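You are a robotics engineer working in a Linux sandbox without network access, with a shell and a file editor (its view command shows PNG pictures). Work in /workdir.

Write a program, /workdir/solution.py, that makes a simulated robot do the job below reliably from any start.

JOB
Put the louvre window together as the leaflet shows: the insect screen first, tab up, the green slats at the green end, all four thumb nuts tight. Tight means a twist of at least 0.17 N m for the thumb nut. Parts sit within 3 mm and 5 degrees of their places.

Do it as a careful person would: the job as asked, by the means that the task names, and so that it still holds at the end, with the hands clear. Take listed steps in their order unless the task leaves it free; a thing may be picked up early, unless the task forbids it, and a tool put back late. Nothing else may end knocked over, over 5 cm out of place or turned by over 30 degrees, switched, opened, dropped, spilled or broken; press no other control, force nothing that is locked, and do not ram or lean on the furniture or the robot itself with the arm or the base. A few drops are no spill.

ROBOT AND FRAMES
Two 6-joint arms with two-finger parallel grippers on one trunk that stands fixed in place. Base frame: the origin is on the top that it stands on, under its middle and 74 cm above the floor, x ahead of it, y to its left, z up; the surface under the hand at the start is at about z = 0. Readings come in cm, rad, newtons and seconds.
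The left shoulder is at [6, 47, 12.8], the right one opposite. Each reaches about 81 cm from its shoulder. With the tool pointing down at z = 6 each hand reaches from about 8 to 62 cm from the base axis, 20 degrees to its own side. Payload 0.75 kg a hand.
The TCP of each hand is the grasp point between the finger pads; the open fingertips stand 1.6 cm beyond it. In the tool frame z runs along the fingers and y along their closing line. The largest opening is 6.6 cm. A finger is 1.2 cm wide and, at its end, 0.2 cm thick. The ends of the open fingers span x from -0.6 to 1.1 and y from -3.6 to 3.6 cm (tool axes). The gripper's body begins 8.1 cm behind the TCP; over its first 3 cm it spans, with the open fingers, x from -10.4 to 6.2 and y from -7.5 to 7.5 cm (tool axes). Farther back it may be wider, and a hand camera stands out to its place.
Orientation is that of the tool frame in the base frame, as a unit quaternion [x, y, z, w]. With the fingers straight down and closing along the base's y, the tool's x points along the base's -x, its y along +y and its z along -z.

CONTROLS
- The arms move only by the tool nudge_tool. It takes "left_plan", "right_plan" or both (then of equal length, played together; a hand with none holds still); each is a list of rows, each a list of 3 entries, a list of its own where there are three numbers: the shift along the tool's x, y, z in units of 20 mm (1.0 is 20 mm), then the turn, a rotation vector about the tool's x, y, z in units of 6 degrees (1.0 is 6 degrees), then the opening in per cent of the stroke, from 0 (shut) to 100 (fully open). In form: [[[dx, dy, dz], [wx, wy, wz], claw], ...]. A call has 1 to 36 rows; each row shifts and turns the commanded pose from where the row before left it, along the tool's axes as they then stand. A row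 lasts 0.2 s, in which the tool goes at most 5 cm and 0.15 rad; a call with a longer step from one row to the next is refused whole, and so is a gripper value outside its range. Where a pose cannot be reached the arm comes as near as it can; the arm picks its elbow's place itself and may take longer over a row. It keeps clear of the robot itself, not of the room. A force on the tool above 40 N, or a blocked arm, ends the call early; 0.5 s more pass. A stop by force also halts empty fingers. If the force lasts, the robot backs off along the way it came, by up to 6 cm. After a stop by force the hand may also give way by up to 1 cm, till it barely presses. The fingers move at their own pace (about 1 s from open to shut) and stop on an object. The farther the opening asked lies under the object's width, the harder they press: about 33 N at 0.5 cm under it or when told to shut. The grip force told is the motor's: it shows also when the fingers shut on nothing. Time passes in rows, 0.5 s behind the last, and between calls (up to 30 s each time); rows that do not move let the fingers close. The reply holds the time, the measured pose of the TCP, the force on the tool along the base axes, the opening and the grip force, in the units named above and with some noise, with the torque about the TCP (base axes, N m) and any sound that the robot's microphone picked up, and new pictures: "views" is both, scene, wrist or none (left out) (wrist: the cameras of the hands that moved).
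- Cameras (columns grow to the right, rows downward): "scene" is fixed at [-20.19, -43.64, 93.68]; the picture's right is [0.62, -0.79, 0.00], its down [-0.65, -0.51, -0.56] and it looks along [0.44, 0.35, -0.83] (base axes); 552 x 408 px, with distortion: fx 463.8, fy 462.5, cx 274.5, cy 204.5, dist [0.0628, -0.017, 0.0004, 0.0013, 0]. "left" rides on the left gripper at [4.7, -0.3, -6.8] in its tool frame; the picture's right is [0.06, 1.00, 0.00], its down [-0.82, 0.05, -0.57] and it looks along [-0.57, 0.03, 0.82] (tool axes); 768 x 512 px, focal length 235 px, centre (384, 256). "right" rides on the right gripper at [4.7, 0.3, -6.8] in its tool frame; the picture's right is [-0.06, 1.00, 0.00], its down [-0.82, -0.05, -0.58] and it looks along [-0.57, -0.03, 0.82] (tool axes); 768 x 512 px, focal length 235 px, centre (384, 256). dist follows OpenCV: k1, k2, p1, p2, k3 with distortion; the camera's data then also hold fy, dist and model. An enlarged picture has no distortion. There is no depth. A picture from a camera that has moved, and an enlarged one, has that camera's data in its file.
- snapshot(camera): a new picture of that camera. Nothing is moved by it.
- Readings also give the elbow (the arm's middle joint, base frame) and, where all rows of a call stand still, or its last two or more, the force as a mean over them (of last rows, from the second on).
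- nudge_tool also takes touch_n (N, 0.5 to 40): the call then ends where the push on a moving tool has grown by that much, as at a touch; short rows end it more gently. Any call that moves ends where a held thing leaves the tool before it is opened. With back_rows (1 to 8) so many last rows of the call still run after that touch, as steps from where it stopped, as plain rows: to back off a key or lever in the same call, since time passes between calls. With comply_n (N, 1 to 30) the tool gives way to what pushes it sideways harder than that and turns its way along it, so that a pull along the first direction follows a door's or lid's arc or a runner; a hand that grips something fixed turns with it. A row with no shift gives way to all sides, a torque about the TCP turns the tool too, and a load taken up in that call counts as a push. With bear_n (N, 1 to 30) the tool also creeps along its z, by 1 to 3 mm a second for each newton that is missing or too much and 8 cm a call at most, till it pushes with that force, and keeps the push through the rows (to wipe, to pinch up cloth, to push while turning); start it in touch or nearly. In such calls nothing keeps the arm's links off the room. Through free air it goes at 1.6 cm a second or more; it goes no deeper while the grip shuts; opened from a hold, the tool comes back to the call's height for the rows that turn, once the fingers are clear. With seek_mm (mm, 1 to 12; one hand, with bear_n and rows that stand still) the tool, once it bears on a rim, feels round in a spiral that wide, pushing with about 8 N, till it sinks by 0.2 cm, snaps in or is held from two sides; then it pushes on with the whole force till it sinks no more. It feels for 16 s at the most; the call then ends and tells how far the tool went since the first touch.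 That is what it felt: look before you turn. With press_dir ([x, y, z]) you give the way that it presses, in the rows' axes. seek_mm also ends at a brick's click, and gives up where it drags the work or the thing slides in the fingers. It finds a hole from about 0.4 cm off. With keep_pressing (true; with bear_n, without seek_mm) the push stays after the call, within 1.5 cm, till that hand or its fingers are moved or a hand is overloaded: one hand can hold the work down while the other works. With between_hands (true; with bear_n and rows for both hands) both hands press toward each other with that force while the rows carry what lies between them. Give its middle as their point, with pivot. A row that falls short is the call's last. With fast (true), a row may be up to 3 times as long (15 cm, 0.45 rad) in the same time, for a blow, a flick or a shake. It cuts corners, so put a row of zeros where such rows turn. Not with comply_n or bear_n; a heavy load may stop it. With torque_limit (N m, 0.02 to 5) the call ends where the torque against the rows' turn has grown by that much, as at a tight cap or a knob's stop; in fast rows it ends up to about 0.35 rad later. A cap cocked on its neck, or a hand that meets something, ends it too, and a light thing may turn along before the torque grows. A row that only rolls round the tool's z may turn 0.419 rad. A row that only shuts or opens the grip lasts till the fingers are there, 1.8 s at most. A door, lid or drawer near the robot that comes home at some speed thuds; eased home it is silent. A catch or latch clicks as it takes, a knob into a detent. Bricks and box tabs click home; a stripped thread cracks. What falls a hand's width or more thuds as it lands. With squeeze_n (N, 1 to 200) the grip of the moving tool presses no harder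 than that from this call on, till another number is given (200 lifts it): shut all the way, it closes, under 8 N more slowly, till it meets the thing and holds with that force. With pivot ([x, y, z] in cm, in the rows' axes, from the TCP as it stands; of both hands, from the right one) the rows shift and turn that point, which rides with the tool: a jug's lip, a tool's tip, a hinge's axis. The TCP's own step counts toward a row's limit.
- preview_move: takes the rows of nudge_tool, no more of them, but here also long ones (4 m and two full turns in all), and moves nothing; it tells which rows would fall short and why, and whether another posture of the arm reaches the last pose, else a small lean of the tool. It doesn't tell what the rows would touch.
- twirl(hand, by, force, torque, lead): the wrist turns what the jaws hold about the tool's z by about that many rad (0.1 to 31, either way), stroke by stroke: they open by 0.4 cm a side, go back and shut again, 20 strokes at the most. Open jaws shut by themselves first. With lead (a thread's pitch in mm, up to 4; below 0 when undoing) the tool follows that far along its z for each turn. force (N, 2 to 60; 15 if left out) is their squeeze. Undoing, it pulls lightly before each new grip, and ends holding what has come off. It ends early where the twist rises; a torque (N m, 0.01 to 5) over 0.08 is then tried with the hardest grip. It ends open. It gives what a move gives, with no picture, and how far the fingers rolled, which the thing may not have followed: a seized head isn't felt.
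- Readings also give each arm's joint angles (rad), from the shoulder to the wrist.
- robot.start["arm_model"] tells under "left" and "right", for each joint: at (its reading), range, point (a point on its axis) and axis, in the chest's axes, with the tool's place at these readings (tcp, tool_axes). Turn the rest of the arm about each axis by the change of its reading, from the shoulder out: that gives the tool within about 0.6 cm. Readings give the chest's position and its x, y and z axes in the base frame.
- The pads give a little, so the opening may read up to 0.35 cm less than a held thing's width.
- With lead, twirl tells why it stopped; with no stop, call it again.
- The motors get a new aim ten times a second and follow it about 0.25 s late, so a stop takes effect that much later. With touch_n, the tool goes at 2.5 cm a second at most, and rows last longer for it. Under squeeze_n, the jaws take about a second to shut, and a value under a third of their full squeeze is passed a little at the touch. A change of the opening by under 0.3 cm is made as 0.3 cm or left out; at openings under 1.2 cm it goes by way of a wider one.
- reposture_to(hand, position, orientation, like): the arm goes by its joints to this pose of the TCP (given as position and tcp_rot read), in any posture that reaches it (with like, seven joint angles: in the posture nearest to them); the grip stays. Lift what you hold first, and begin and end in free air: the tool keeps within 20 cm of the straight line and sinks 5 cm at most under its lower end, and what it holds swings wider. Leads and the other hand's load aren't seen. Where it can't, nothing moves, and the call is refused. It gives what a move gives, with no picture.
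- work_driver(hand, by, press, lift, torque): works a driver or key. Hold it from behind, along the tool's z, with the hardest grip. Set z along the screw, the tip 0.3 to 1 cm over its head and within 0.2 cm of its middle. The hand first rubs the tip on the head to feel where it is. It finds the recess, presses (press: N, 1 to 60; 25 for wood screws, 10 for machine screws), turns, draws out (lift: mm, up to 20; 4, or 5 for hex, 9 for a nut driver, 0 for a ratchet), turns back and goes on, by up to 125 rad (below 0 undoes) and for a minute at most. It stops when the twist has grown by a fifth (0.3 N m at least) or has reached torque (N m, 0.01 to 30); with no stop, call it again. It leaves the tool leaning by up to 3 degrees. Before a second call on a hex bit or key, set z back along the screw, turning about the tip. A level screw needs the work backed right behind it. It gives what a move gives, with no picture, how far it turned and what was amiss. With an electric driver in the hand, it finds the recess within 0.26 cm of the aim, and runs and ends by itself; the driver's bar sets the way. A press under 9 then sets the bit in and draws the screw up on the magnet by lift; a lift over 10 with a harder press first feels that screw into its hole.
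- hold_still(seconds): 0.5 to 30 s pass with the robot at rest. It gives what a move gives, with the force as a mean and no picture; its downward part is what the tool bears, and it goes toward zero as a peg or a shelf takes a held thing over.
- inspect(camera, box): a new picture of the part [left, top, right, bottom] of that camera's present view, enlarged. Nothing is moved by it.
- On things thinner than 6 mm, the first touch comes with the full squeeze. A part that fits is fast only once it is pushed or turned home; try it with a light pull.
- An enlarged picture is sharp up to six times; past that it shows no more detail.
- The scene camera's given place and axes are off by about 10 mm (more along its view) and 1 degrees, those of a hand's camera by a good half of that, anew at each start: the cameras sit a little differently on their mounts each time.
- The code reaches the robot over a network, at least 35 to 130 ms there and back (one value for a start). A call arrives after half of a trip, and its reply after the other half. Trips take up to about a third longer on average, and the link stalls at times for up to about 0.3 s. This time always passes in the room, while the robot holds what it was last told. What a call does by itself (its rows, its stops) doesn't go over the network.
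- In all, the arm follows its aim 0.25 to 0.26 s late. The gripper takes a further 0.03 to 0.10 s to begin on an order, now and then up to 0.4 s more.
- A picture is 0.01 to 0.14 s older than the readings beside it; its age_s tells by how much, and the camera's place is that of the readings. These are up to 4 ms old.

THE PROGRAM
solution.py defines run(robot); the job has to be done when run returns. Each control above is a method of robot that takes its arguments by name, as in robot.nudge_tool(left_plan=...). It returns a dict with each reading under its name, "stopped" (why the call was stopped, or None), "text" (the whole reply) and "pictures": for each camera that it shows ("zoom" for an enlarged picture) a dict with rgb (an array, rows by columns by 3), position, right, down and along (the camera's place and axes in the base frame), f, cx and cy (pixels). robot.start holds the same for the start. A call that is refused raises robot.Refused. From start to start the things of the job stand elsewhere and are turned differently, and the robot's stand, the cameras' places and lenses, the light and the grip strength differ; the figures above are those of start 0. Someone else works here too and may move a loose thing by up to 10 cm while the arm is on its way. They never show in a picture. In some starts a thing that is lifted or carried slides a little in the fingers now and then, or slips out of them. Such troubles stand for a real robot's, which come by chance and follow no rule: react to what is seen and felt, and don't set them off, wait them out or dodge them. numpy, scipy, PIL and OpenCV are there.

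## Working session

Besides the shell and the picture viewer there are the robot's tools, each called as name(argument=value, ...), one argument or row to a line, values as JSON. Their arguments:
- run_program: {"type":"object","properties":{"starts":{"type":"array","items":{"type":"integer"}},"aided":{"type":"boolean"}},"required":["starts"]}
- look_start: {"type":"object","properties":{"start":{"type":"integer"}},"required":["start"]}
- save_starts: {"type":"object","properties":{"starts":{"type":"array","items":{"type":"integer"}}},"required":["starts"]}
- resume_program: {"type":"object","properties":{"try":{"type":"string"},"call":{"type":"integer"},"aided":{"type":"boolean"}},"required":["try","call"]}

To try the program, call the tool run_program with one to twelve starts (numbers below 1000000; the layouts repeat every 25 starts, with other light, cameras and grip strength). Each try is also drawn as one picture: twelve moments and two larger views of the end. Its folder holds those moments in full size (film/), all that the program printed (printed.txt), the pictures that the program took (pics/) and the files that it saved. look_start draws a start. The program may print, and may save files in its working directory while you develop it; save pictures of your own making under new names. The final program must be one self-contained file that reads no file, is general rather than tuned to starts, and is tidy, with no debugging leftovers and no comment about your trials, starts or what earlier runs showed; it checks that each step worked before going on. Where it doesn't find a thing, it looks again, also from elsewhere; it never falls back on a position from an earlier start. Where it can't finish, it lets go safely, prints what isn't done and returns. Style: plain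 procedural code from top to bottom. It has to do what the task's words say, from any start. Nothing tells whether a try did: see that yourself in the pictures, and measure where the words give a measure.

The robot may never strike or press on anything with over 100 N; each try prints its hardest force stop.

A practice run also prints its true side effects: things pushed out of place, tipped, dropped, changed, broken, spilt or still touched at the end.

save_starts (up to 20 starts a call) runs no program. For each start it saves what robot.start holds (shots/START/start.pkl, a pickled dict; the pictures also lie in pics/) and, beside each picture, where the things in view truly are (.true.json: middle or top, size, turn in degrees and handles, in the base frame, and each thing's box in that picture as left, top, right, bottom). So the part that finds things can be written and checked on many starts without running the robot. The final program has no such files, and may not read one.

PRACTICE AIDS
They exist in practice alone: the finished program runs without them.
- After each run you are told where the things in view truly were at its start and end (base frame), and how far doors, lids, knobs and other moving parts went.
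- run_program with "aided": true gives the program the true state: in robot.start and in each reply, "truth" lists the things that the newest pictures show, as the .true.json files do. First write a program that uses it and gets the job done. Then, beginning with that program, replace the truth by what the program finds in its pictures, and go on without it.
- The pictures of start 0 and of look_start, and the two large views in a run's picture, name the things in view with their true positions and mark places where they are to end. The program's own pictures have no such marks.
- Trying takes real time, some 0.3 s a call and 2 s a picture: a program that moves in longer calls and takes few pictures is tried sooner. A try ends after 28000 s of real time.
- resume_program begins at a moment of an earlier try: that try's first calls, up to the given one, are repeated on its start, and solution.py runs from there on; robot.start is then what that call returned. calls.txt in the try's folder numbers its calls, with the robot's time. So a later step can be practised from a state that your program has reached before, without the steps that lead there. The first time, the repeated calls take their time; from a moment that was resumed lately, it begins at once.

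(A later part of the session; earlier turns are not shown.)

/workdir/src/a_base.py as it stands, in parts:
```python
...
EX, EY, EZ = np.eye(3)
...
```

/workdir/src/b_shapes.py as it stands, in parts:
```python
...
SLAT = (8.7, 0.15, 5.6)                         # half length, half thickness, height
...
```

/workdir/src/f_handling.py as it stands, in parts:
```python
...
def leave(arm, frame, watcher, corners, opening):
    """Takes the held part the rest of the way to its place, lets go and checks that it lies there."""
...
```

```bash
cd /workdir && cat src/e_seeing.py src/f_handling.py
```

```text
# ---------------------------------------------------------------- looking with the hand cameras

def picture_view(picture):
    R = Rotation.from_matrix(np.array([picture["right"], picture["down"], picture["along"]]).T).as_matrix()
    image = cv2.GaussianBlur(np.asarray(picture["rgb"], np.float32), (0, 0), 0.6)
    return {"T": pose(picture["position"], R), "f": picture["f"], "image": image,
            "centre": np.array([picture["cx"], picture["cy"]]) - 0.5, "mask": np.zeros(image.shape[:2], bool)}


def look(*arms):
    """One view from each of these hands, with the pixels that the robot hides masked."""
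    reply = arms[0]["robot"].nudge_tool(**{arm["name"] + "_plan": still_rows(arm, 1) for arm in arms}, views="wrist")
    note_reply(arms[0], reply)
    views = []
    for arm in arms:
        view, other = picture_view(reply["pictures"][arm["name"]]), arm["other"]
        view.update(T=arm["tool"] @ arm["mount"], tool=arm["tool"], q=arm["q"], width=arm["width"])
        body = apply(other["tool"], [(x, y, z) for x, y in oblong(7.5, 5.5, -1.5) for z in (-8.1, -20)])
        view["mask"] = (cover(view, finger_pieces(arm["tool"], arm["width"]), 5)
                        | cover(view, finger_pieces(other["tool"], other["width"]) + [body], 3))
        views.append(view)
    return views


def find_mount(arm, views):
    """Places the camera on its hand by the outline of the fingers in these pictures."""
    fingers, best = {"T": np.eye(4), "shape": finger_shape(views[0]["width"])}, (0.0, arm["mount"])
    for depth in (0, -1, 1):
        T = arm["mount"] @ pose(EZ * depth)
        trial = [dict(view, T=T, mask=np.zeros_like(view["mask"])) for view in views]
        fit(trial, [fingers], [freedom(trial, T, 0.6, 0)], reach=50)
        share = fit(trial, [fingers], [freedom(trial, trial[0]["T"], 0.2, 0.5 * DEG)], reach=8)[0][0]
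        best = max(best, (share, trial[0]["T"]), key=lambda item: item[0])
    dev_log("mount", arm["name"], best[0], best[1][:3, 3]) #DEV
    arm["mount"] = best[1]


def viewpoint(target, yaw, dip, distance):
    """The tool pose from which the camera sees the target just below the fingertips."""
    T = upright(0, 0, 0, yaw, np.pi / 2 - dip - 20 * DEG)
    sight = turn(EZ * yaw) @ (np.cos(dip), 0, -np.sin(dip))
    return shifted(T, target - distance * sight - apply(T, (4.7, 0, -6.8)))


def level_freedom(things, shift, spin):
    return freedom(things, things[0]["T"], (shift, shift, 0), (0, 0, spin))


def merit(result):
    """One figure for a fit: matched edge samples, less the share that any pose would match."""
    return (result[0] - 0.45) * result[1] ** 0.75


def best_fit(view, thing, guesses, others=(), play=(0.15, 0.3 * DEG), reach=12):
    """Tries the thing at each guess; gives the best result, with the poses of the thing and of the camera."""
    best = ((0.0, 0), thing["T"], view["T"])
    for guess in guesses:
        eye, trial = dict(view), dict(thing, T=guess)
        spin = 0 if thing["kind"] == "nut" else 3 * DEG
        freedoms = [level_freedom([trial], 0.6, spin), freedom([eye], view["tool"], *play)]
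        result = fit([eye], [trial], freedoms, others, reach)[0]
        if result[1] and (not best[0][1] or merit(result) > merit(best[0])):
            best = (result, trial["T"], eye["T"])
    return best


def frame_in_view(view, frame, known, play):
    """The fit of the frame in one view, tried end for end and a groove's pitch to either side."""
    reach = 24 if play[0] > 0.3 else 12
    best = best_fit(view, frame, [frame["T"]] if known else [], (), play, reach)
    if best[0][0] < 0.62:
        centre = frame["T"][:2, 3]
        guesses = search(view, frame, centre, 22, np.arange(-90, 90, 4) * DEG, 4, 2)
        best = best_fit(view, frame, guesses + [T @ flat(0, 0, np.pi) for T in guesses], (), play, reach)
    turns = [best[1] @ flat(k * GROOVE_PITCH, 0, end) for k in (0, 1, -1) for end in (0, np.pi)]
    return best_fit(dict(view, T=best[2]), frame, turns, (), play, 6)


def fit_errors(arms, sightings, frame):
    """Solves for the arms' joint offsets, the tilt of their cameras and the frame's place, from sightings of
    the frame: (arm, joint angles, camera pose relative to the frame)."""
    def mount(arm, tilt):
        return pose(EZ * TIPS, turn(tilt)) @ pose(-EZ * TIPS) @ arm["mount"]

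    def misses(x):
        out = [x[:24] / np.tile([2 * DEG] * 6 + [0.1] * 3 + [0.4 * DEG] * 3, 2)]
        for arm, q, camera in sightings:
            own = x[:12] if arm is arms[0] else x[12:24]
            seen = flat(*x[24:]) @ camera @ inv(mount(arm, own[9:]))
            out.append(twist(true_pose(arm, q, own[:9]), seen) / ([0.1] * 3 + [0.25 * DEG] * 3))
        return np.concatenate(out)

    x = np.concatenate([np.zeros(24), frame["T"][:2, 3], [yaw_of(frame["T"])]])
    x = least_squares(misses, x, loss="soft_l1", f_scale=2, x_scale="jac").x
    frame["T"] = flat(*x[24:])
    for arm, own in zip(arms, (x[:12], x[12:24])):
        arm["errors"], arm["tilted mount"] = own[:9], mount(arm, own[9:])
        arm["tool"] = true_pose(arm, arm["q"])
    return np.abs(misses(x)[24:]).reshape(-1, 6).max(1)


def park(arm):
    travel(arm, upright(24, 36 * arm["side"], 22, 0), 20)


def calibrate(arms, frame):
    """Finds the frame, and from views of it in several postures learns how each arm errs."""
    sightings = []
    for arm in arms[::-1]:
        park(arm["other"])
        inward, seen, views = -arm["side"], 0, []
        for yaw, dip, distance in ((0, 70, 31), (90, 60, 30), (45, 45, 38), (90, 40, 42), (0, 55, 27), (125, 60, 30),
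                                   (60, 70, 34), (20, 50, 36)):
            if seen == 6:
                break
            goal = viewpoint(frame["T"][:3, 3] + EZ * 5, inward * yaw * DEG, dip * DEG, distance)
            travel(arm, in_reach(arm, goal), 18)
            view = look(arm)[0]
            views.append(view)
            play = (0.2, 0.8 * DEG) if seen > 1 else (0.6, 2.5 * DEG)
            result, place, camera = frame_in_view(view, frame, bool(sightings), play)
            dev_log("frame seen", arm["name"], result, place[:2, 3], yaw_of(place) / DEG) #DEV
            dev_draw([dict(view, T=camera)], [dict(frame, T=place)]) #DEV
            if result[0] < 0.55 or result[1] < 200:
                continue
            if not sightings:
                frame["T"] = place
            sightings.append((arm, view["q"], inv(place) @ camera))
            seen += 1
            fit_errors(arms, sightings, frame)
        if seen < 3:
            raise RuntimeError("the frame was not found")
        find_mount(arm, views[:4])
    worst = fit_errors(arms, sightings, frame)
    dev_log("calibrated", worst, [(arm["errors"][:6] / DEG, arm["errors"][6:]) for arm in arms], frame["T"][:2, 3], yaw_of(frame["T"]) / DEG) #DEV
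    for arm in arms:
        arm["mount"] = arm["tilted mount"]


def wake(robot):
    """The two arms, with their cameras placed by the fingers in the first pictures."""
    arms = [new_arm(robot, name) for name in ("left", "right")]
    for arm, other in zip(arms, arms[::-1]):
        view = dict(picture_view(robot.start["pictures"][arm["name"]]), width=arm["width"])
        arm["other"], arm["mount"] = other, inv(arm["tool"]) @ view["T"]
        find_mount(arm, [view])
    for arm in arms:
        resync(arm)
    return arms


# ---------------------------------------------------------------- finding and handling parts

LEAST_SHARE = {"frame": 0.52, "screen": 0.55, "rack": 0.55, "slat": 0.55, "strip": 0.7, "nut": 0.55}


def mounted(frame, T=None):
    """The parts that are in the frame, placed by it."""
    return [dict(part, T=(frame["T"] if T is None else T) @ part["place"]) for part in frame["parts"]]


def build_in(frame, part):
    """Makes a part one with the frame: its edges take the place of those that it covers."""
    frame["parts"].append(part)
    if part["kind"] in ("slat", "strip"):
        rows, own, (low, high) = frame["shape"]["edges"], part["shape"]["edges"].copy(), part["shape"]["boxes"][0]
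        local = apply(inv(part["place"]), rows[:, :3])
        own[:, :15] = (own[:, :15].reshape(-1, 3) @ part["place"][:3, :3].T).reshape(-1, 15)
        own[:, :3] += part["place"][:3, 3]
        clear = ((local < low - 0.12) | (local > high + 0.12)).any(1)
        frame["shape"] = dict(frame["shape"], edges=np.vstack([rows[clear], own[::2]]))


def sightings(view, thing, others, radius):
    """All level things of this kind round its last place, nearest first, as (pose, pose as this hand meets it)."""
    yaws = [0.0] if thing["kind"] == "nut" else yaw_of(thing["T"]) + np.arange(-90, 90, 4) * DEG
    slack = 2 if thing["kind"] in ("frame", "screen") else 1
    guesses = [thing["T"]] + (search(view, thing, thing["T"][:2, 3], radius, yaws, 5, slack) if radius else [])
    reach = int(np.clip(1.3 * view["f"] / gap(view["T"], thing["T"])[0], 10, 28))
    fits = [best_fit(view, thing, [guess], others, reach=reach) for guess in guesses]
    size, found = np.abs(thing["shape"]["edges"][:, :2]).max(0), []
    dev_log("spot", thing["kind"], [(result[0], result[1], T[:2, 3], yaw_of(T) / DEG) for result, T, _ in sorted(fits, key=lambda item: -merit(item[0]))[:3]]) #DEV
    for (share, count), T, camera in sorted(fits, key=lambda item: -merit(item[0])):
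        apart = all((np.abs(inv(other) @ T)[:2, 3] > 1.8 * size).any() for other, _ in found)
        if share > LEAST_SHARE[thing["kind"]] and count > 25 and apart:
            found.append((T, view["T"] @ inv(camera) @ T))
    dev_draw([view], [dict(thing, T=seen) for _, seen in found], others) #DEV
    return sorted(found, key=lambda item: gap(item[0], thing["T"])[0])


def spot(view, thing, others=(), radius=13):
    found = sightings(view, thing, [*others, *(mounted(thing) if "parts" in thing else [])], radius)
    if found:
        thing["T"], thing["seen"] = found[0]
    return bool(found)


def watch(arm, target, yaw, dip, distance):
    """Takes an empty hand to where its camera has the target in full view."""
    arm["opening"] = 100.0
    travel(arm, in_reach(arm, viewpoint(target, yaw, dip, distance)), 18)


def find(arm, thing, yaw, others=()):
    """Looks for a thing from above where it is expected, and then from other places round about."""
    centre = thing["T"][:3, 3]
    for shift, swing in (((0, 0, 0), 0), ((0, 0, 0), 40), ((-6, 8, 0), 0), ((-6, -8, 0), 25), ((7, 0, 0), 0)):
        watch(arm, centre + shift, yaw + arm["side"] * swing * DEG, 68 * DEG, 30)
        view = look(arm)[0]
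        if spot(view, thing, others, 22):
            return view
    raise RuntimeError(f"the {thing['kind']} was not found")


def stray(A, B, points):
    """How far these points lie apart in the two poses, at most, along each axis of the second."""
    return np.abs(apply(inv(B) @ A, points) - points).max(0)


def settle(arm, goal, onward, points, tolerance, tries):
    """Brings the tool to rest with these points of it near their goal. As the joints stick, each try backs every
    joint off a little and lets it come in the way that it will go on."""
    q, behind = joints_for(arm, goal), joints_for(arm, shifted(goal, -onward))
    if q is None or behind is None:
        raise RuntimeError(f"the {arm['name']} hand cannot reach {goal[:3, 3].round(1)}")
    behind = behind + 0.008 * np.sign(behind - q)
    approach = [true_pose(arm, q + (behind - q) * share) for share in (1, 0.65, 0.35, 0.15, 0.05, 0)]
    for k in range(tries):
        if follow(arm, straight(arm["tool"], approach[0]) + approach, rest=2)["stopped"]:
            break
        dev_log("  settle", stray(arm["tool"], goal, points), (arm["q"] - q) * 1000) #DEV
        if (stray(arm["tool"], goal, points) < np.array(tolerance) * (1 + 0.1 * k)).all():
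            break
    relax(arm)


def take(arm, thing, grasp, opening, thickness, others=(), radius=13):
    """Grips a level thing at a pose given in its own axes, checking on the way that it still lies there.
    Gives its pose in the tool's axes."""
    tips = np.array([(0, side * opening / 2, TIPS) for side in (1, -1)])
    for _ in range(6):
        before, arm["opening"] = thing["T"], opening / STROKE * 100
        travel(arm, shifted(thing["T"] @ grasp, EZ * 5))
        if not spot(look(arm)[0], thing, others, radius):
            find(arm, thing, yaw_of(thing["T"] @ grasp) + np.pi, others)
            continue
        if gap(before, thing["T"])[0] > 1.5:
            continue
        settle(arm, thing["seen"] @ grasp, -EZ, tips, (0.1, 0.15, 0.12), 4)
        before = thing["T"]
        if spot(look(arm)[0], thing, others, 0) and gap(before, thing["T"])[0] < 0.4:
            set_grip(arm, 0)
            dev_log("gripped", thing["kind"], arm["width"], (inv(thing["seen"] @ grasp) @ arm["tool"])[:3, 3]) #DEV
            if thickness - 0.35 < arm["width"] < thickness + 0.15:
                grip = inv(arm["tool"]) @ thing["seen"]
                return shifted(grip, EY * (inv(grasp) - grip)[1, 3])
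            set_grip(arm, opening)
        move(arm, shifted(arm["tool"], EZ * 5))
    raise RuntimeError(f"the {thing['kind']} could not be gripped")


def lift(arm, part, grip):
    arm["held"], arm["grip"], arm["taken from"] = part, grip, arm["tool"]
    move(arm, shifted(arm["tool"], EZ * 2.5), step=0.6, free=False)


def relate(frame, part, arm, watcher):
    """Looks from both hands how the part lies in the frame, and how in the fingers if it is held."""
    views = look(arm, watcher)
    for slip in (1, 3):
        local, trial, eyes = dict(frame, T=frame["seen"]), dict(part), [dict(view) for view in views]
        about = arm["tool"] if arm["held"] else part["T"]
        for reach, play, loose in ((10 + 5 * slip, 1.0, slip), (5, 0.5, 0.5)):
            freedoms = [freedom([local], local["T"], np.array([0.3, 0.3, 0.15]) * play, np.array([0.4, 0.4, 1]) * DEG * play),
                        freedom([trial], about, np.array([0.3, 0.1, 0.3]) * loose, np.array([1, 3, 1]) * DEG * loose),
                        freedom(eyes[1:], eyes[1]["tool"], 0.3 * play, 0.6 * DEG * play)]
            results = fit(eyes, [local, trial], freedoms, mounted(frame, local["T"]), reach)
        rel = inv(local["T"]) @ trial["T"] #DEV
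        dev_draw(eyes, [local, trial], mounted(frame, local["T"])) #DEV
        dev_log("relate", part["kind"], results, "off place", (inv(part["place"]) @ rel)[:3, 3], rotvec((inv(part["place"]) @ rel)[:3, :3]) / DEG, "grip", (inv(arm["tool"]) @ trial["T"])[:3, 3], rotvec((inv(trial["T"]) @ part["T"])[:3, :3]) / DEG, "frame", local["T"][:3, 3], rotvec(local["T"][:3, :3]) / DEG) #DEV
        if results[0][0] > 0.42 and results[1][0] > LEAST_SHARE[part["kind"]]:
            frame["seen"], part["T"] = local["T"], trial["T"]
            arm["grip"] = inv(arm["tool"]) @ part["T"] if arm["held"] else arm["grip"]
            return inv(frame["seen"]) @ part["T"]
    raise RuntimeError(f"the {part['kind']} is not where it should be")


def tool_for(arm, frame, place):
    """The tool pose that puts the held part at this place in the frame."""
    return frame["seen"] @ place @ inv(arm["grip"])


def bring(arm, frame, place):
    """Carries the held part to hang at a place over the frame."""
    frame["seen"] = frame["T"]
    low = min(apply(arm["held"]["T"], arm["held"]["shape"]["edges"][:, :3])[:, 2]) - arm["tool"][2, 3]
    travel(arm, in_reach(arm, tool_for(arm, frame, place)), STUD_TOP + 2.5 - low)


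def enter(arm, frame, watcher, flush, across, corners, aside=(0.3, -0.35, -0.25), bias=(0, 0, 0)):
    """Works the held part into an opening that it barely fits, from the place where it is flush with the rim:
    one end dips in, is drawn against its wall, and then the other end follows."""
    def stage(near, far, shift):
        tilt = np.cross(EZ, across) * (far - near) / np.ptp(corners @ across)
        return tool_for(arm, frame, flush @ pose(shift - EZ * (near + far) / 2, turn(tilt)))

    onward, part = -(frame["seen"] @ flush)[:3, 2], arm["held"]
    for change in (0, 0, 0.1, -0.1, 0.15, -0.15):
        first, second, third = np.outer(aside, across) + bias + change * np.cross(EZ, across)
        settle(arm, stage(-0.6, -1.8, first), onward, apply(arm["grip"], corners), (0.15, 0.15, 0.35), 4)
        move(arm, stage(0.8, -0.5, first), stage(0.8, -0.5, second), stage(1.0, 1.0, third), step=0.5, free=False)
        depths = -apply(inv(flush) @ relate(frame, part, arm, watcher), corners)[:, 2]
        dev_log("entered", part["kind"], depths, DEV["reply"][arm["name"] + "_ft_force"]) #DEV
        if depths.min() > 0.4:
            return
        move(arm, shifted(arm["tool"], -1.8 * onward), step=0.5, free=False)
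        relate(frame, part, arm, watcher)
    raise RuntimeError(f"the {part['kind']} does not go into the frame")


def let_go(arm, opening):
    relax(arm)
    arm["held"] = None
    set_grip(arm, opening)


def leave(arm, frame, watcher, corners, opening):
    """Takes the held part the rest of the way to its place, lets go and checks that it lies there."""
    part = arm["held"]
    for push in (0, 0.2, 0.4):
        move(arm, tool_for(arm, frame, part["place"] @ pose(-EZ * push)), step=0.7, free=False)
        let_go(arm, opening)
        move(arm, shifted(arm["tool"], 6 * (frame["seen"] @ part["place"])[:3, 2]), step=1)
        place = relate(frame, part, arm, watcher)
        dev_log("left", part["kind"], stray(place, part["place"], corners)) #DEV
        if stray(place, part["place"], corners).max() < 0.28:
            part["place"] = flat(*place[:2, 3], yaw_of(place), FRAME_H) if part["kind"] == "strip" else part["place"]
            return build_in(frame, part)
        move(arm, part["T"] @ inv(arm["grip"]), step=1)
        set_grip(arm, 0)
        arm["held"], arm["grip"] = part, inv(arm["tool"]) @ part["T"]
    raise RuntimeError(f"the {part['kind']} does not go home")
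```

```bash
cd /workdir && cat src/g_steps.py src/h_run.py devkit.py build.py
```

```text
# ---------------------------------------------------------------- the steps of the leaflet

def facing(T, yaw):
    """This pose or its half turn, whichever points more nearly this way."""
    return T if abs(wrap(yaw_of(T) - yaw)) <= np.pi / 2 else T @ flat(0, 0, np.pi)


def fit_screen(left, right, frame):
    screen = {"kind": "screen", "shape": screen_shape(), "T": flat(*frame["T"][:2, 3] - (0, 23), 0),
              "place": inv(frame["T"]) @ facing(frame["T"], 0) @ pose(EZ * LEDGE_H)}
    corners, heading = np.array([(x, y, 0) for x, y in oblong(SCREEN_L, SCREEN_W)]), yaw_of(screen["place"])
    find(right, screen, 90 * DEG, [frame])
    lift(right, screen, take(right, screen, upright(0, 0, TIPS + 0.85, 90 * DEG), 3.5, 2 * TAB_HALF[0], [frame]))
    bring(right, frame, flat(0, 0, heading, STUD_TOP + 1.5))
    watch(left, frame["T"][:3, 3] + EZ * 6, -70 * DEG, 42 * DEG, 35)
    relate(frame, screen, right, left)
    enter(right, frame, left, flat(0, 0, heading, FRAME_H), EY, corners)
    enter(right, frame, left, flat(0, 0, heading, RAIL_H), EX, corners)
    leave(right, frame, left, corners, 3.0)
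    park(left)


def survey_rack(left, frame):
    """Finds the board with the slats; gives it with its slats in the order of fitting, the green ones first."""
    slats = [{"kind": "slat", "mix": ANY, "slot": pose((0, (k - 2.5) * SLOT_PITCH, SLOT_FOOT))} for k in range(6)]
    rack = {"kind": "rack", "shape": rack_shape(slats), "T": flat(*frame["T"][:2, 3] + (0, 24), -90 * DEG)}
    for yaw in (-45, -20, -65):
        view = find(left, rack, yaw * DEG, [frame])
        greens = np.array([greenness(view, rack["seen"] @ slat["slot"]) for slat in slats])
        order = np.argsort(-greens)
        dev_log("greens", greens) #DEV
        if np.isfinite(greens).all() and greens[order[1]] - greens[order[2]] > 0.12:
            rack["slats"] = [slats[k] for k in [*sorted(order[:2]), *sorted(order[2:])]]
            for k, slat in enumerate(rack["slats"]):
                mix = GREEN if k < 2 else BRIGHT
                slat.update(mix=mix, shape=slat_shape(mix), place=groove(k))
            return rack
    raise RuntimeError("the green slats cannot be told from the white ones")


def greenness(view, T):
    """How green the face of a slat at this pose looks."""
    points = apply(T, [(x, 0, SLAT[2] - 0.5) for x in np.linspace(-7.5, 7.5, 30)])
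    columns, rows = np.clip(project(view, points)[0], 0, np.array(view["mask"].shape[::-1]) - 1).astype(int).T
    colours = view["image"][rows, columns][~view["mask"][rows, columns]]
    return np.median((colours[:, 1] - colours[:, 0]) / (colours.mean(1) + 10)) if len(colours) > 4 else np.nan


def groove(k, out=0.0):
    """The pose in the frame of a slat in the k-th groove from the green end, drawn out by so much."""
    return pose(GROOVE_END - k * GROOVE_PITCH * EX - out * GROOVE_DOWN, np.column_stack([EY, -GROOVE_UP, -GROOVE_DOWN]))


def turn_frame(right, frame, rack):
    """Slides the frame round till its grooves slope away from the left arm, which can then reach into them."""
    edge = apply(rack["T"], [(x, y, 0) for x, y in oblong(*BOARD_HALF)])[:, 1].min()
    goal = flat(25, min(edge - FRAME_L - 1.8, -4), -90 * DEG)
    for _ in range(3):
        side = -np.sign(frame["T"][1, 1] + 0.3 * frame["T"][0, 1])
        grip = take(right, frame, upright(0, side * STUD_Y, FRAME_H - 0.4, np.pi), 5.5, FRAME_W - LINER_IN)
        stages = [right["tool"] @ grip, goal]
        if gap(*stages)[1] > 20 * DEG:
            stages[1:1] = [flat(25, edge - 22, yaw) for yaw in (yaw_of(frame["T"]), yaw_of(goal))]
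        follow(right, [T @ inv(grip) for A, B in zip(stages, stages[1:]) for T in straight(A, B, 1.0)], free=False)
        let_go(right, 5.5)
        move(right, shifted(right["tool"], EZ * 7))
        frame["T"] = goal
        find(right, frame, 90 * DEG)
        dev_log("turned", frame["T"][:2, 3], yaw_of(frame["T"]) / DEG, "goal", goal[:2, 3]) #DEV
        if gap(frame["T"], goal)[0] < 1.5 and gap(frame["T"], goal)[1] < 8 * DEG:
            return
    raise RuntimeError("the frame could not be turned")


def fit_slat(left, right, frame, rack, k):
    slat, ends = rack["slats"][k], np.array([(e * SLAT[0], 0, 0) for e in (1, -1)])
    rack["shape"] = rack_shape(rack["slats"][k:])
    grasp = slat["slot"] @ upright(-2.3, 0, SLAT[2] - 0.2, 0)
    lift(left, slat, take(left, rack, grasp, 2.4, 2 * SLAT[1], [frame, *mounted(frame)]) @ slat["slot"])
    bring(left, frame, groove(k, 9))
    watch(right, apply(frame["T"], groove(k, 8.6)[:3, 3] + EZ * 2), 110 * DEG, 50 * DEG, 24)
    relate(frame, slat, left, right)
    mouth = (FRAME_H - GROOVE_END[2]) / np.sin(GROOVE_SLOPE)
    enter(left, frame, right, groove(k, mouth), EX, ends, bias=(0, 0.12, 0))
    leave(left, frame, right, ends, 1.5)


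def fit_strip(left, right, frame, side):
    strip = {"kind": "strip", "shape": strip_shape(), "T": flat(36, frame["T"][1, 3] - 36, 0, STRIP_REST),
             "place": flat(0, side * STUD_Y, np.pi, FRAME_H)}
    holes, flush = np.array([(e * STUD_X, 0, 0) for e in (1, -1)]), flat(0, side * STUD_Y, np.pi, STUD_TOP)
    find(right, strip, 45 * DEG, [frame, *mounted(frame)])
    strip["T"] = facing(strip["T"], 0)
    lift(right, strip, take(right, strip, upright(-2.2, 0, TIPS + 0.05, 0), 4.0, 2 * STRIP[1]))
    bring(right, frame, flush @ pose(EZ * 2))
    watch(left, apply(frame["T"], (-2, side * STUD_Y, STUD_TOP)), (-50 if side > 0 else -115) * DEG, 42 * DEG, 28)
    relate(frame, strip, right, left)
    enter(right, frame, left, flush, EX, holes, aside=(-0.1, 0.1, 0))
    leave(right, frame, left, holes, 4.0)
    park(left)


def survey_nuts(left, rack, others, wanted):
    """Looks round the board till so many nuts are seen on the table."""
    nuts, model = [], {"kind": "nut", "shape": nut_shape()}
    for x, y, yaw in ((3, 15, -10), (20, 8, -20), (-16, 8, -60), (-8, 17, -25), (13, 17, -10), (-22, -2, -80), (20, -3, -35)):
        centre = rack["T"][:3, 3] + (x, y, 0)
        centre[0] = max(centre[0], 8)
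        watch(left, centre, yaw * DEG, 72 * DEG, 32)
        for T, _ in sightings(look(left)[0], dict(model, T=pose(centre)), others, 20):
            if all(gap(T, nut["T"])[0] > 2 for nut in nuts):
                nuts.append(dict(model, T=T))
        if len(nuts) >= wanted:
            break
    return nuts


def nut_yaw(arm, nut, rack, nuts):
    """The way to turn the hand over a nut so that the fingers have the most room."""
    def room(yaw):
        fingers = apply(nut["T"] @ flat(0, 0, yaw), [(0, 2.3, 0), (0, -2.3, 0)])
        board = np.linalg.norm(np.maximum(np.abs(apply(inv(rack["T"]), fingers)[:, :2]) - BOARD_HALF, 0), axis=1).min()
        near = [np.linalg.norm(fingers - other["T"][:3, 3], axis=1).min() - NUT_R for other in nuts if other is not nut]
        return min(board, *near, 2.5) - 0.3 * abs(yaw - bearing)

    bearing = np.arctan2(*(nut["T"][:3, 3] - arm["shoulder"])[1::-1])
    return max(bearing + np.arange(-75, 76, 15) * DEG, key=room)


def take_nut(arm, nut, yaw, others, radius=13):
    lift(arm, nut, take(arm, nut, upright(0, 0, TIPS + 0.35, yaw), 4.0, 2 * NUT_R, others, radius))


def nut_place(arm, frame, stud, z):
    """The pose in the frame of the held nut over a point, with the hand's camera looking along the frame."""
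    turned = flat(0, 0, 0 if arm["side"] > 0 else np.pi) @ upright(0, 0, 0, 0) @ arm["grip"]
    return flat(*stud, yaw_of(turned), z)


def pass_nut(left, right, frame, nut):
    """The left hand sets its nut down on a cover strip, where the right hand takes it."""
    nut["place"] = nut_place(left, frame, (-4, -STUD_Y), FRAME_H + STRIP[2])
    bring(left, frame, nut["place"] @ pose(EZ * 3))
    watch_nut(right, frame, nut)
    relate(frame, nut, left, right)
    settle(left, tool_for(left, frame, nut["place"] @ pose(EZ * 0.4)), -EZ, np.zeros((1, 3)), (0.2, 0.2, 0.3), 3)
    move(left, tool_for(left, frame, nut["place"] @ pose(-EZ * 0.15)), step=0.3, free=False)
    let_go(left, 4.0)
    move(left, shifted(left["tool"], EZ * 4), step=1)
    park(left)
    nut["T"] = flat(*(frame["T"] @ nut["place"])[:2, 3], 0, FRAME_H + STRIP[2])
    take_nut(right, nut, 90 * DEG, [frame, *mounted(frame)], 3)


def watch_nut(watcher, frame, nut):
    target = apply(frame["T"], nut["place"][:3, 3])
    watch(watcher, target, np.arctan2(target[1] - 48 * watcher["side"], target[0] - 27), 28 * DEG, 27)


def start_nut(arm, frame, watcher, flush):
    """Presses the held nut lightly onto the pointed tip of its stud."""
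    nut = arm["held"]
    for change in ((0, 0), (0, 0), (0.1, 0), (-0.1, 0), (0, 0.1), (0, -0.1)):
        aim = flush @ pose((*change, 0))
        settle(arm, tool_for(arm, frame, aim @ pose(EZ * 0.4)), -EZ, arm["grip"][None, :3, 3], (0.07, 0.07, 0.3), 6)
        move(arm, tool_for(arm, frame, aim @ pose(-EZ * 0.4)), step=0.3, free=False)
        offset = (inv(flush) @ relate(frame, nut, arm, watcher))[:3, 3]
        dev_log("started", offset, DEV["reply"][arm["name"] + "_ft_force"]) #DEV
        if np.hypot(*offset[:2]) < 0.22 and offset[2] < -0.09:
            return
        move(arm, shifted(arm["tool"], EZ * 1.5), step=0.5, free=False)
        relate(frame, nut, arm, watcher)
    raise RuntimeError("a nut does not go onto its stud")


def tighten(arm, frame):
    """Screws the nut down stroke by stroke; gives the twist that it takes in the end."""
    sense = np.sign(arm["axis"][5] @ arm["home"][:3, 2])
    arm["held"], turned = None, 0.0
    for stroke in range(14):
        turned += abs(2.3 * sense - arm["aim"][5])
        reply = roll(arm, 2.3 * sense, 0.2, torque_limit=0.16)
        dev_log("stroke", arm["tool"][:3, 3], arm["q"][5], arm["width"], reply[arm["name"] + "_ft_force"], reply[arm["name"] + "_torque"]) #DEV
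        if reply["stopped"]:
            break
        let_go(arm, 3.5)
        roll(arm, -2.3 * sense)
        above = arm["tool"][2, 3] - TIPS - frame["seen"][2, 3] - max(STUD_TOP - 0.2 - turned * PITCH, FRAME_H + STRIP[2])
        if above > 0.7:
            move(arm, shifted(arm["tool"], -EZ * (above - 0.45)), free=False)
        set_grip(arm, 0)
        if arm["width"] < 2 * NUT_R - 0.35:
            return 0.0
        if stroke < 1:
            move(arm, shifted(arm["tool"], -EZ * 0.15), free=False)
    for _ in range(8):
        twists = [-send(arm, still_rows(arm, 1))[arm["name"] + "_torque"][2] for _ in range(3)]
        dev_log("twist", twists, arm["q"][5]) #DEV
        if np.mean(twists) > 1.6 * TIGHT:
            break
        roll(arm, arm["aim"][5] + 0.06 * sense)
    return np.mean(twists)


def fit_nut(left, right, frame, rack, nuts, stud):
    others = [frame, *mounted(frame)]
    nut = nuts[0]
    take_nut(left, nut, nut_yaw(left, nut, rack, nuts), others)
    nuts.pop(0)
    target = apply(frame["T"], (*stud, 0))
    arm, watcher = sorted((left, right), key=lambda hand: np.linalg.norm(target - hand["shoulder"]))
    if arm is right:
        pass_nut(left, right, frame, nut)
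    nut["place"], flush = [nut_place(arm, frame, stud, z) for z in (FRAME_H + STRIP[2], STUD_TOP)]
    bring(arm, frame, flush @ pose(EZ * 3))
    watch_nut(watcher, frame, nut)
    relate(frame, nut, arm, watcher)
    start_nut(arm, frame, watcher, flush)
    twist_reached = tighten(arm, frame)
    let_go(arm, 4.0)
    nut["T"] = flat(*arm["tool"][:2, 3], 0, frame["seen"][2, 3] + FRAME_H + STRIP[2])
    frame["seen"] = shifted(frame["seen"], (nut["T"] - frame["seen"] @ nut["place"])[:3, 3])
    move(arm, shifted(arm["tool"], EZ * 3), step=1)
    place = relate(frame, nut, arm, watcher)
    dev_log("nut done", twist_reached, (place - nut["place"])[:3, 3]) #DEV
    if twist_reached < 1.3 * TIGHT or gap(place, nut["place"])[0] > 0.3:
        raise RuntimeError("a nut is not tight")
    build_in(frame, nut)
    frame["T"] = flat(*frame["seen"][:2, 3], yaw_of(frame["seen"]))
    park(right)


def run(robot):
    left, right = arms = wake(robot)
    frame = {"kind": "frame", "shape": frame_shape(), "T": flat(31, -5, 0), "parts": []}
    cell = {"arms": arms, "frame": frame} #DEV
    try:
        calibrate(arms, frame)
        dev_save("cal", cell) #DEV
        rack = survey_rack(left, frame)
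        cell["rack"] = rack #DEV
        park(left)
        fit_screen(left, right, frame)
        dev_save("screen", cell) #DEV
        turn_frame(right, frame, rack)
        park(right)
        for k in range(6):
            dev_save(f"slat{k}", cell) #DEV
            fit_slat(left, right, frame, rack, k)
        park(left)
        for side in (1, -1):
            dev_save(f"strip{side}", cell) #DEV
            fit_strip(left, right, frame, side)
        park(right)
        dev_save("strips", cell) #DEV
        nuts = survey_nuts(left, rack, [frame, *mounted(frame)], 4)
        cell["nuts"] = nuts #DEV
        for stud in ((-STUD_X, STUD_Y), (STUD_X, -STUD_Y), (STUD_X, STUD_Y), (-STUD_X, -STUD_Y)):
            dev_save(f"nut{4 - len(nuts)}", cell) #DEV
            fit_nut(left, right, frame, rack, nuts, stud)
        park(left)
        print("The louvre window is together.")
    except (RuntimeError, robot.Refused) as trouble:
        print("Not finished:", trouble)
        dev_log("FAILED", trouble) #DEV
    dev_summary() #DEV
import pickle,time,os,json,sys
np.set_printoptions(precision=2,suppress=True,linewidth=250)
DEV=dict(n=0,time=0,calls=0,truth=None,pics=0)
def _fmt(x):
    if isinstance(x,(float,np.floating)): return f'{x:.2f}'
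    if isinstance(x,np.ndarray): return '['+' '.join(_fmt(v) for v in x)+']'
    if isinstance(x,(list,tuple)): return '('+' '.join(_fmt(v) for v in x)+')'
    return str(x)
def dev_log(*a):
    with open('log.txt','a') as f: f.write(f"{DEV['calls']:4d} {DEV['time']:6.1f} "+' '.join(_fmt(x) for x in a)+'\n')
def dev_reply(arm,reply):
    DEV['time']=reply.get('time',0);DEV['calls']+=1;DEV['reply']=reply
    if reply.get('truth'): DEV['truth']=reply['truth']
    with open('replies.txt','a') as f: f.write(f"--- {DEV['calls']} {arm['name']} "+' | '.join(l for l in reply['text'].split('\n') if not l.startswith((arm['other']['name']+'_',arm['other']['name']+' joints','chest')))+'\n')
def dev_draw(views,sought,others=(),tag=''):
    os.makedirs('o',exist_ok=True);ims=[]
    for view in views:
        im=(255*(view['image'].clip(0,255)/255)**0.75).astype(np.uint8)[:,:,::-1].copy()
        im[view['mask']]=im[view['mask']]//4*3+np.array([30,0,0],np.uint8)
        for t in sought:
            P,px,n,m=visible_edges(view,t,list(sought)+list(others))
            if not len(P): continue
            o,s=edge_candidates(view,px,n,m,3);mt=(s*np.exp(-.5*(o/0.8)**2)).max(1)
            for p,k in zip(px,mt): cv2.circle(im,tuple((p*16).astype(int)),12,(0,255,0) if k>.4 else (0,0,255),-1,cv2.LINE_AA,4)
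        ims.append(im[::-1,::-1])
    DEV['n']+=1
    name=f"o/{DEV['calls']:04d}_{DEV['n']%10}{tag}"
    cv2.imwrite(name+'.jpg',np.hstack(ims),[1,92])
    slim=lambda ts:[{k:v for k,v in t.items() if k in('kind','T','place','mix')} for t in ts]
    pickle.dump(([dict(v,image=cv2.imencode('.png',v['image'].round().clip(0,255).astype(np.uint8))[1],mask=np.packbits(v['mask']),size=v['mask'].shape) for v in views],slim(sought),slim(others),DEV['truth']),open(name+'.pkl','wb'))
def dev_save(name,cell):
    arms=cell['arms'];robot=arms[0]['robot']
    for a in arms: a['robot']=None
    pickle.dump((cell,DEV['calls']),open(f'state_{name}.pkl','wb'))
    for a in arms: a['robot']=robot
    dev_log('SAVED',name)
def dev_load(path,robot):
    cell,DEV['calls']=pickle.load(open(path,'rb'))
    for a in cell['arms']: a['robot']=robot
    return cell
def dev_truth(*names):
    for t in DEV['truth'] or []:
        if any(n in t['name'] for n in names): dev_log('   TRUE',t['name'],t['centre'],t['yaw'],t['tilt'],t['foot_top_z'])

def dev_summary():
    L=open('log.txt').read().split('\n')
    n=lambda w:sum(w in l for l in L)
    print('entered',n('entered'),'gripped',n('gripped'),'started',n('started'),'left',n(' left '),'|',' ; '.join(l[:130] for l in L if ('STOP' in l and 'torque grew' not in l) or 'FAILED' in l or 'nut done' in l or 'NOTE' in l))
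import glob,sys,re
final=len(sys.argv)>1 and sys.argv[1]=='final'
parts=[open(f).read() for f in sorted(glob.glob('/workdir/src/[a-y]_*.py'))]
s=''.join(parts)
if final:
    s='\n'.join(l for l in s.split('\n') if '#DEV' not in l)
else:
    s+='\n\n'+open('/workdir/devkit.py').read()
    if len(sys.argv)>1: s+='\n\n'+open(sys.argv[1]).read()
open('/workdir/solution.py','w').write(s)
compile(s,'solution.py','exec')
```

```bash
cd /workdir && ls runs | tail -5 && grep -n "SAVED slat0" runs/025_start0/log.txt && sed -n '/SAVED slat0/,$p' runs/025_start0/log.txt | cut -c1-260
```

```text
021_start0
022_start0
023_start0
024_start0
025_start0
43:  96  215.6 SAVED slat0
  96  215.6 SAVED slat0
  99  222.6 spot rack ((0.75 259 [28.76 20.24] -91.98) (0.75 259 [28.76 20.24] -91.96) (0.60 242 [28.92 25.09] -92.00))
 100  225.8   settle [0.02 0.04 0.07] [0.00 1.35 0.98 2.23 -2.03 -0.83]
 102  227.4 spot rack ((0.64 183 [28.74 20.22] -92.04))
 103  229.0 gripped rack 0.22 [0.04 -0.02 0.06]
 109  245.4 relate slat ((0.60 586) (0.83 152)) off place [-0.21 0.39 8.91] [0.84 -0.06 0.16] grip [-2.37 0.01 5.23] [-0.03 0.19 -0.23] frame [25.02 -5.82 0.01] [-0.14 -0.33 -91.08]
 110  248.4   settle [0.04 0.23 0.20] [2.41 5.60 -4.99 -14.47 6.79 15.96]
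 111  251.0   settle [0.00 0.28 0.05] [-1.02 -0.78 5.60 1.41 -0.91 1.69]
 112  253.6   settle [0.02 0.11 0.17] [-0.19 5.02 -5.44 0.48 4.79 4.66]
 115  258.1 relate slat ((0.64 523) (0.80 152)) off place [-0.07 0.08 5.06] [-0.24 -0.05 -0.07] grip [-2.37 0.00 5.25] [0.23 -0.04 -0.05] frame [24.96 -5.88 -0.01] [-0.42 -0.32 -91.04]
 115  258.1 entered slat [0.76 0.78] (-1.60 3.90 0.10)
 120  265.7 relate slat ((0.65 654) (0.80 156)) off place [0.02 0.14 -0.03] [0.83 -0.07 0.06] grip [-2.35 0.49 11.75] [-0.96 0.09 -0.14] frame [24.99 -5.90 -0.06] [-0.55 -0.47 -91.12]
 120  265.7 left slat [0.02 0.15 0.04]
 120  265.7 SAVED slat1
 123  274.3 spot rack ((0.69 250 [28.75 20.30] -92.13) (0.69 250 [28.75 20.30] -92.11) (0.60 222 [28.87 23.84] -92.02))
 124  277.5   settle [0.09 0.07 0.04] [0.78 -1.11 0.39 -0.23 -5.20 3.51]
 126  279.1 spot rack ((0.59 199 [28.73 20.27] -92.07))
 127  280.7 gripped rack 0.22 [-0.07 0.05 -0.08]
 133  293.2 relate slat ((0.66 710) (0.80 154)) off place [-0.25 0.13 9.04] [1.20 0.34 0.15] grip [-2.23 0.01 5.41] [-0.50 -0.01 -0.11] frame [25.01 -5.83 -0.01] [-0.22 -0.34 -91.00]
 134  296.2   settle [0.03 0.20 0.07] [0.81 -0.59 4.88 -8.03 -4.25 8.81]
 135  298.8   settle [0.02 0.15 0.04] [-0.65 0.45 0.61 -1.20 3.73 -0.28]
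 138  303.3 relate slat ((0.67 623) (0.81 154)) off place [-0.07 0.06 4.90] [-0.17 -0.15 -0.02] grip [-2.23 -0.00 5.41] [0.11 0.01 0.19] frame [24.99 -5.84 -0.00] [-0.28 -0.23 -91.18]
 138  303.3 entered slat [0.91 0.96] (-1.90 3.10 0.60)
 143  310.9 relate slat ((0.67 765) (0.92 117)) off place [0.01 0.34 -0.02] [2.95 -0.02 0.03] grip [-2.46 0.62 11.56] [-3.01 -0.05 -0.12] frame [24.96 -5.81 -0.01] [-0.20 -0.19 -91.06]
 143  310.9 left slat [0.01 0.34 0.03]
 150  321.0 relate slat ((0.68 763) (0.91 120)) off place [0.11 0.33 -0.02] [2.92 0.01 -0.00] grip [-2.37 0.57 11.50] [-2.72 0.17 0.04] frame [25.02 -5.86 -0.01] [-0.17 -0.30 -91.01]
 150  321.0 left slat [0.11 0.33 0.02]
 157  331.1 relate slat ((0.68 757) (0.90 120)) off place [0.14 0.33 -0.03] [2.80 -0.08 -0.01] grip [-2.15 0.43 11.37] [-2.75 -0.10 0.33] frame [25.00 -5.99 -0.00] [-0.24 -0.24 -90.84]
 157  331.1 left slat [0.14 0.33 0.04]
 159  334.9 FAILED the slat does not go home
```

```bash
cd /workdir && ls runs/025_start0/o | tail -12; python3 - <<'E'
import cv2,glob
f=sorted(glob.glob('/workdir/runs/025_start0/o/0143*.jpg'))[0]
im=cv2.imread(f);print(im.shape);cv2.imwrite('/workdir/v/a.png',im)
E
```

```text
0126_0.jpg
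0126_0.pkl
0133_1.jpg
0133_1.pkl
0138_2.jpg
0138_2.pkl
0143_3.jpg
0143_3.pkl
0150_4.jpg
0150_4.pkl
0157_5.jpg
0157_5.pkl
(512, 1536, 3)
```

View /workdir/v/a.png

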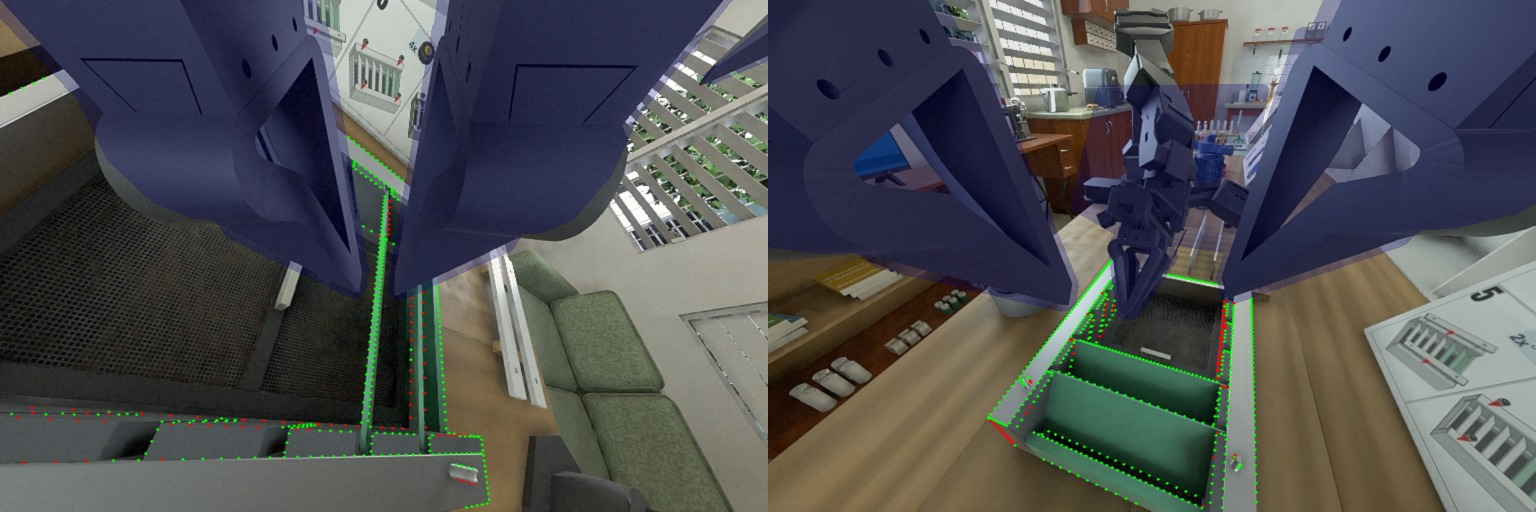

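```bash
cd /workdir && python3 - <<'E'
p='src/g_steps.py';s=open(p).read()
s=s.replace("leave(left, frame, right, ends, 1.5)","leave(left, frame, right, ends + EZ * SLAT[2], 1.5)")
open(p,'w').write(s)
E
python3 build.py
```

```text
(no output)
```

run_program(
  starts=[0],
  aided=true,
)

```text
start 0: the program ran to its end; ended at 794 s after 405 calls; force stops 0; side effects: none; picture: runs/026_start0/film.png
truly, at the start (base frame, cm): louvre frame middle [33.8, -4.6, 4.4], turned -90.0 degrees; insect screen middle [32.8, -26.6, 1.0], turned -87.0 degrees; white slat middle [19.1, 20.6, 3.3], turned -93.0 degrees; white slat middle [27.5, 20.2, 3.3], turned -93.0 degrees; white slat middle [31.7, 20.0, 3.3], turned -93.0 degrees; white slat middle [40.1, 19.6, 3.3], turned -93.0 degrees; green slat middle [23.3, 20.4, 3.3], turned -93.0 degrees; green slat middle [35.9, 19.8, 3.3], turned -93.0 degrees; cover strip middle [33.5, -40.0, 1.6], turned -96.0 degrees; cover strip middle [32.9, -46.2, 1.6], turned -96.0 degrees; thumb nut middle [11.8, 23.3, 0.8], turned -134.0 degrees; thumb nut middle [38.9, 38.7, 0.8], turned -74.0 degrees; thumb nut middle [33.8, 36.3, 0.8], turned -80.0 degrees; thumb nut middle [50.6, 24.6, 0.8], turned -155.0 degrees; slat board middle [29.6, 20.1, 0.9], turned -93.0 degrees; leaflet middle [62.9, -14.0, 13.3], turned -93.0 degrees
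truly, at the end (base frame, cm): louvre frame middle [25.2, -5.5, 4.4], turned -179.0 degrees; insect screen middle [25.4, -5.6, 1.5], turned -179.0 degrees; white slat middle [25.2, -7.4, 4.8], turned 1.0 degrees; white slat middle [25.1, -3.5, 4.8], turned 1.0 degrees; white slat middle [25.2, 0.4, 4.8], turned 1.0 degrees; white slat middle [24.9, 4.3, 4.8], turned 1.0 degrees; green slat middle [25.4, -15.2, 4.8], turned 1.0 degrees; green slat middle [25.3, -11.3, 4.8], turned 1.0 degrees; cover strip middle [34.7, -5.2, 7.6], turned 1.0 degrees; cover strip middle [15.8, -5.6, 7.6], turned 1.0 degrees; thumb nut middle [11.8, 23.3, 0.8], turned -134.0 degrees; thumb nut middle [38.9, 38.7, 0.8], turned -74.0 degrees; thumb nut middle [34.5, 4.7, 8.8], turned -174.0 degrees; thumb nut middle [50.6, 24.6, 0.8], turned -155.0 degrees; slat board middle [29.6, 20.1, 0.9], turned -93.0 degrees; leaflet middle [62.9, -14.0, 13.3], turned -93.0 degrees
Not finished: a nut is not tight
entered 10 gripped 11 started 1 left 18 |  405  793.8 nut done -0.21 [0.09 0.09 -0.01] ;  405  793.8 FAILED a nut is not tight
```

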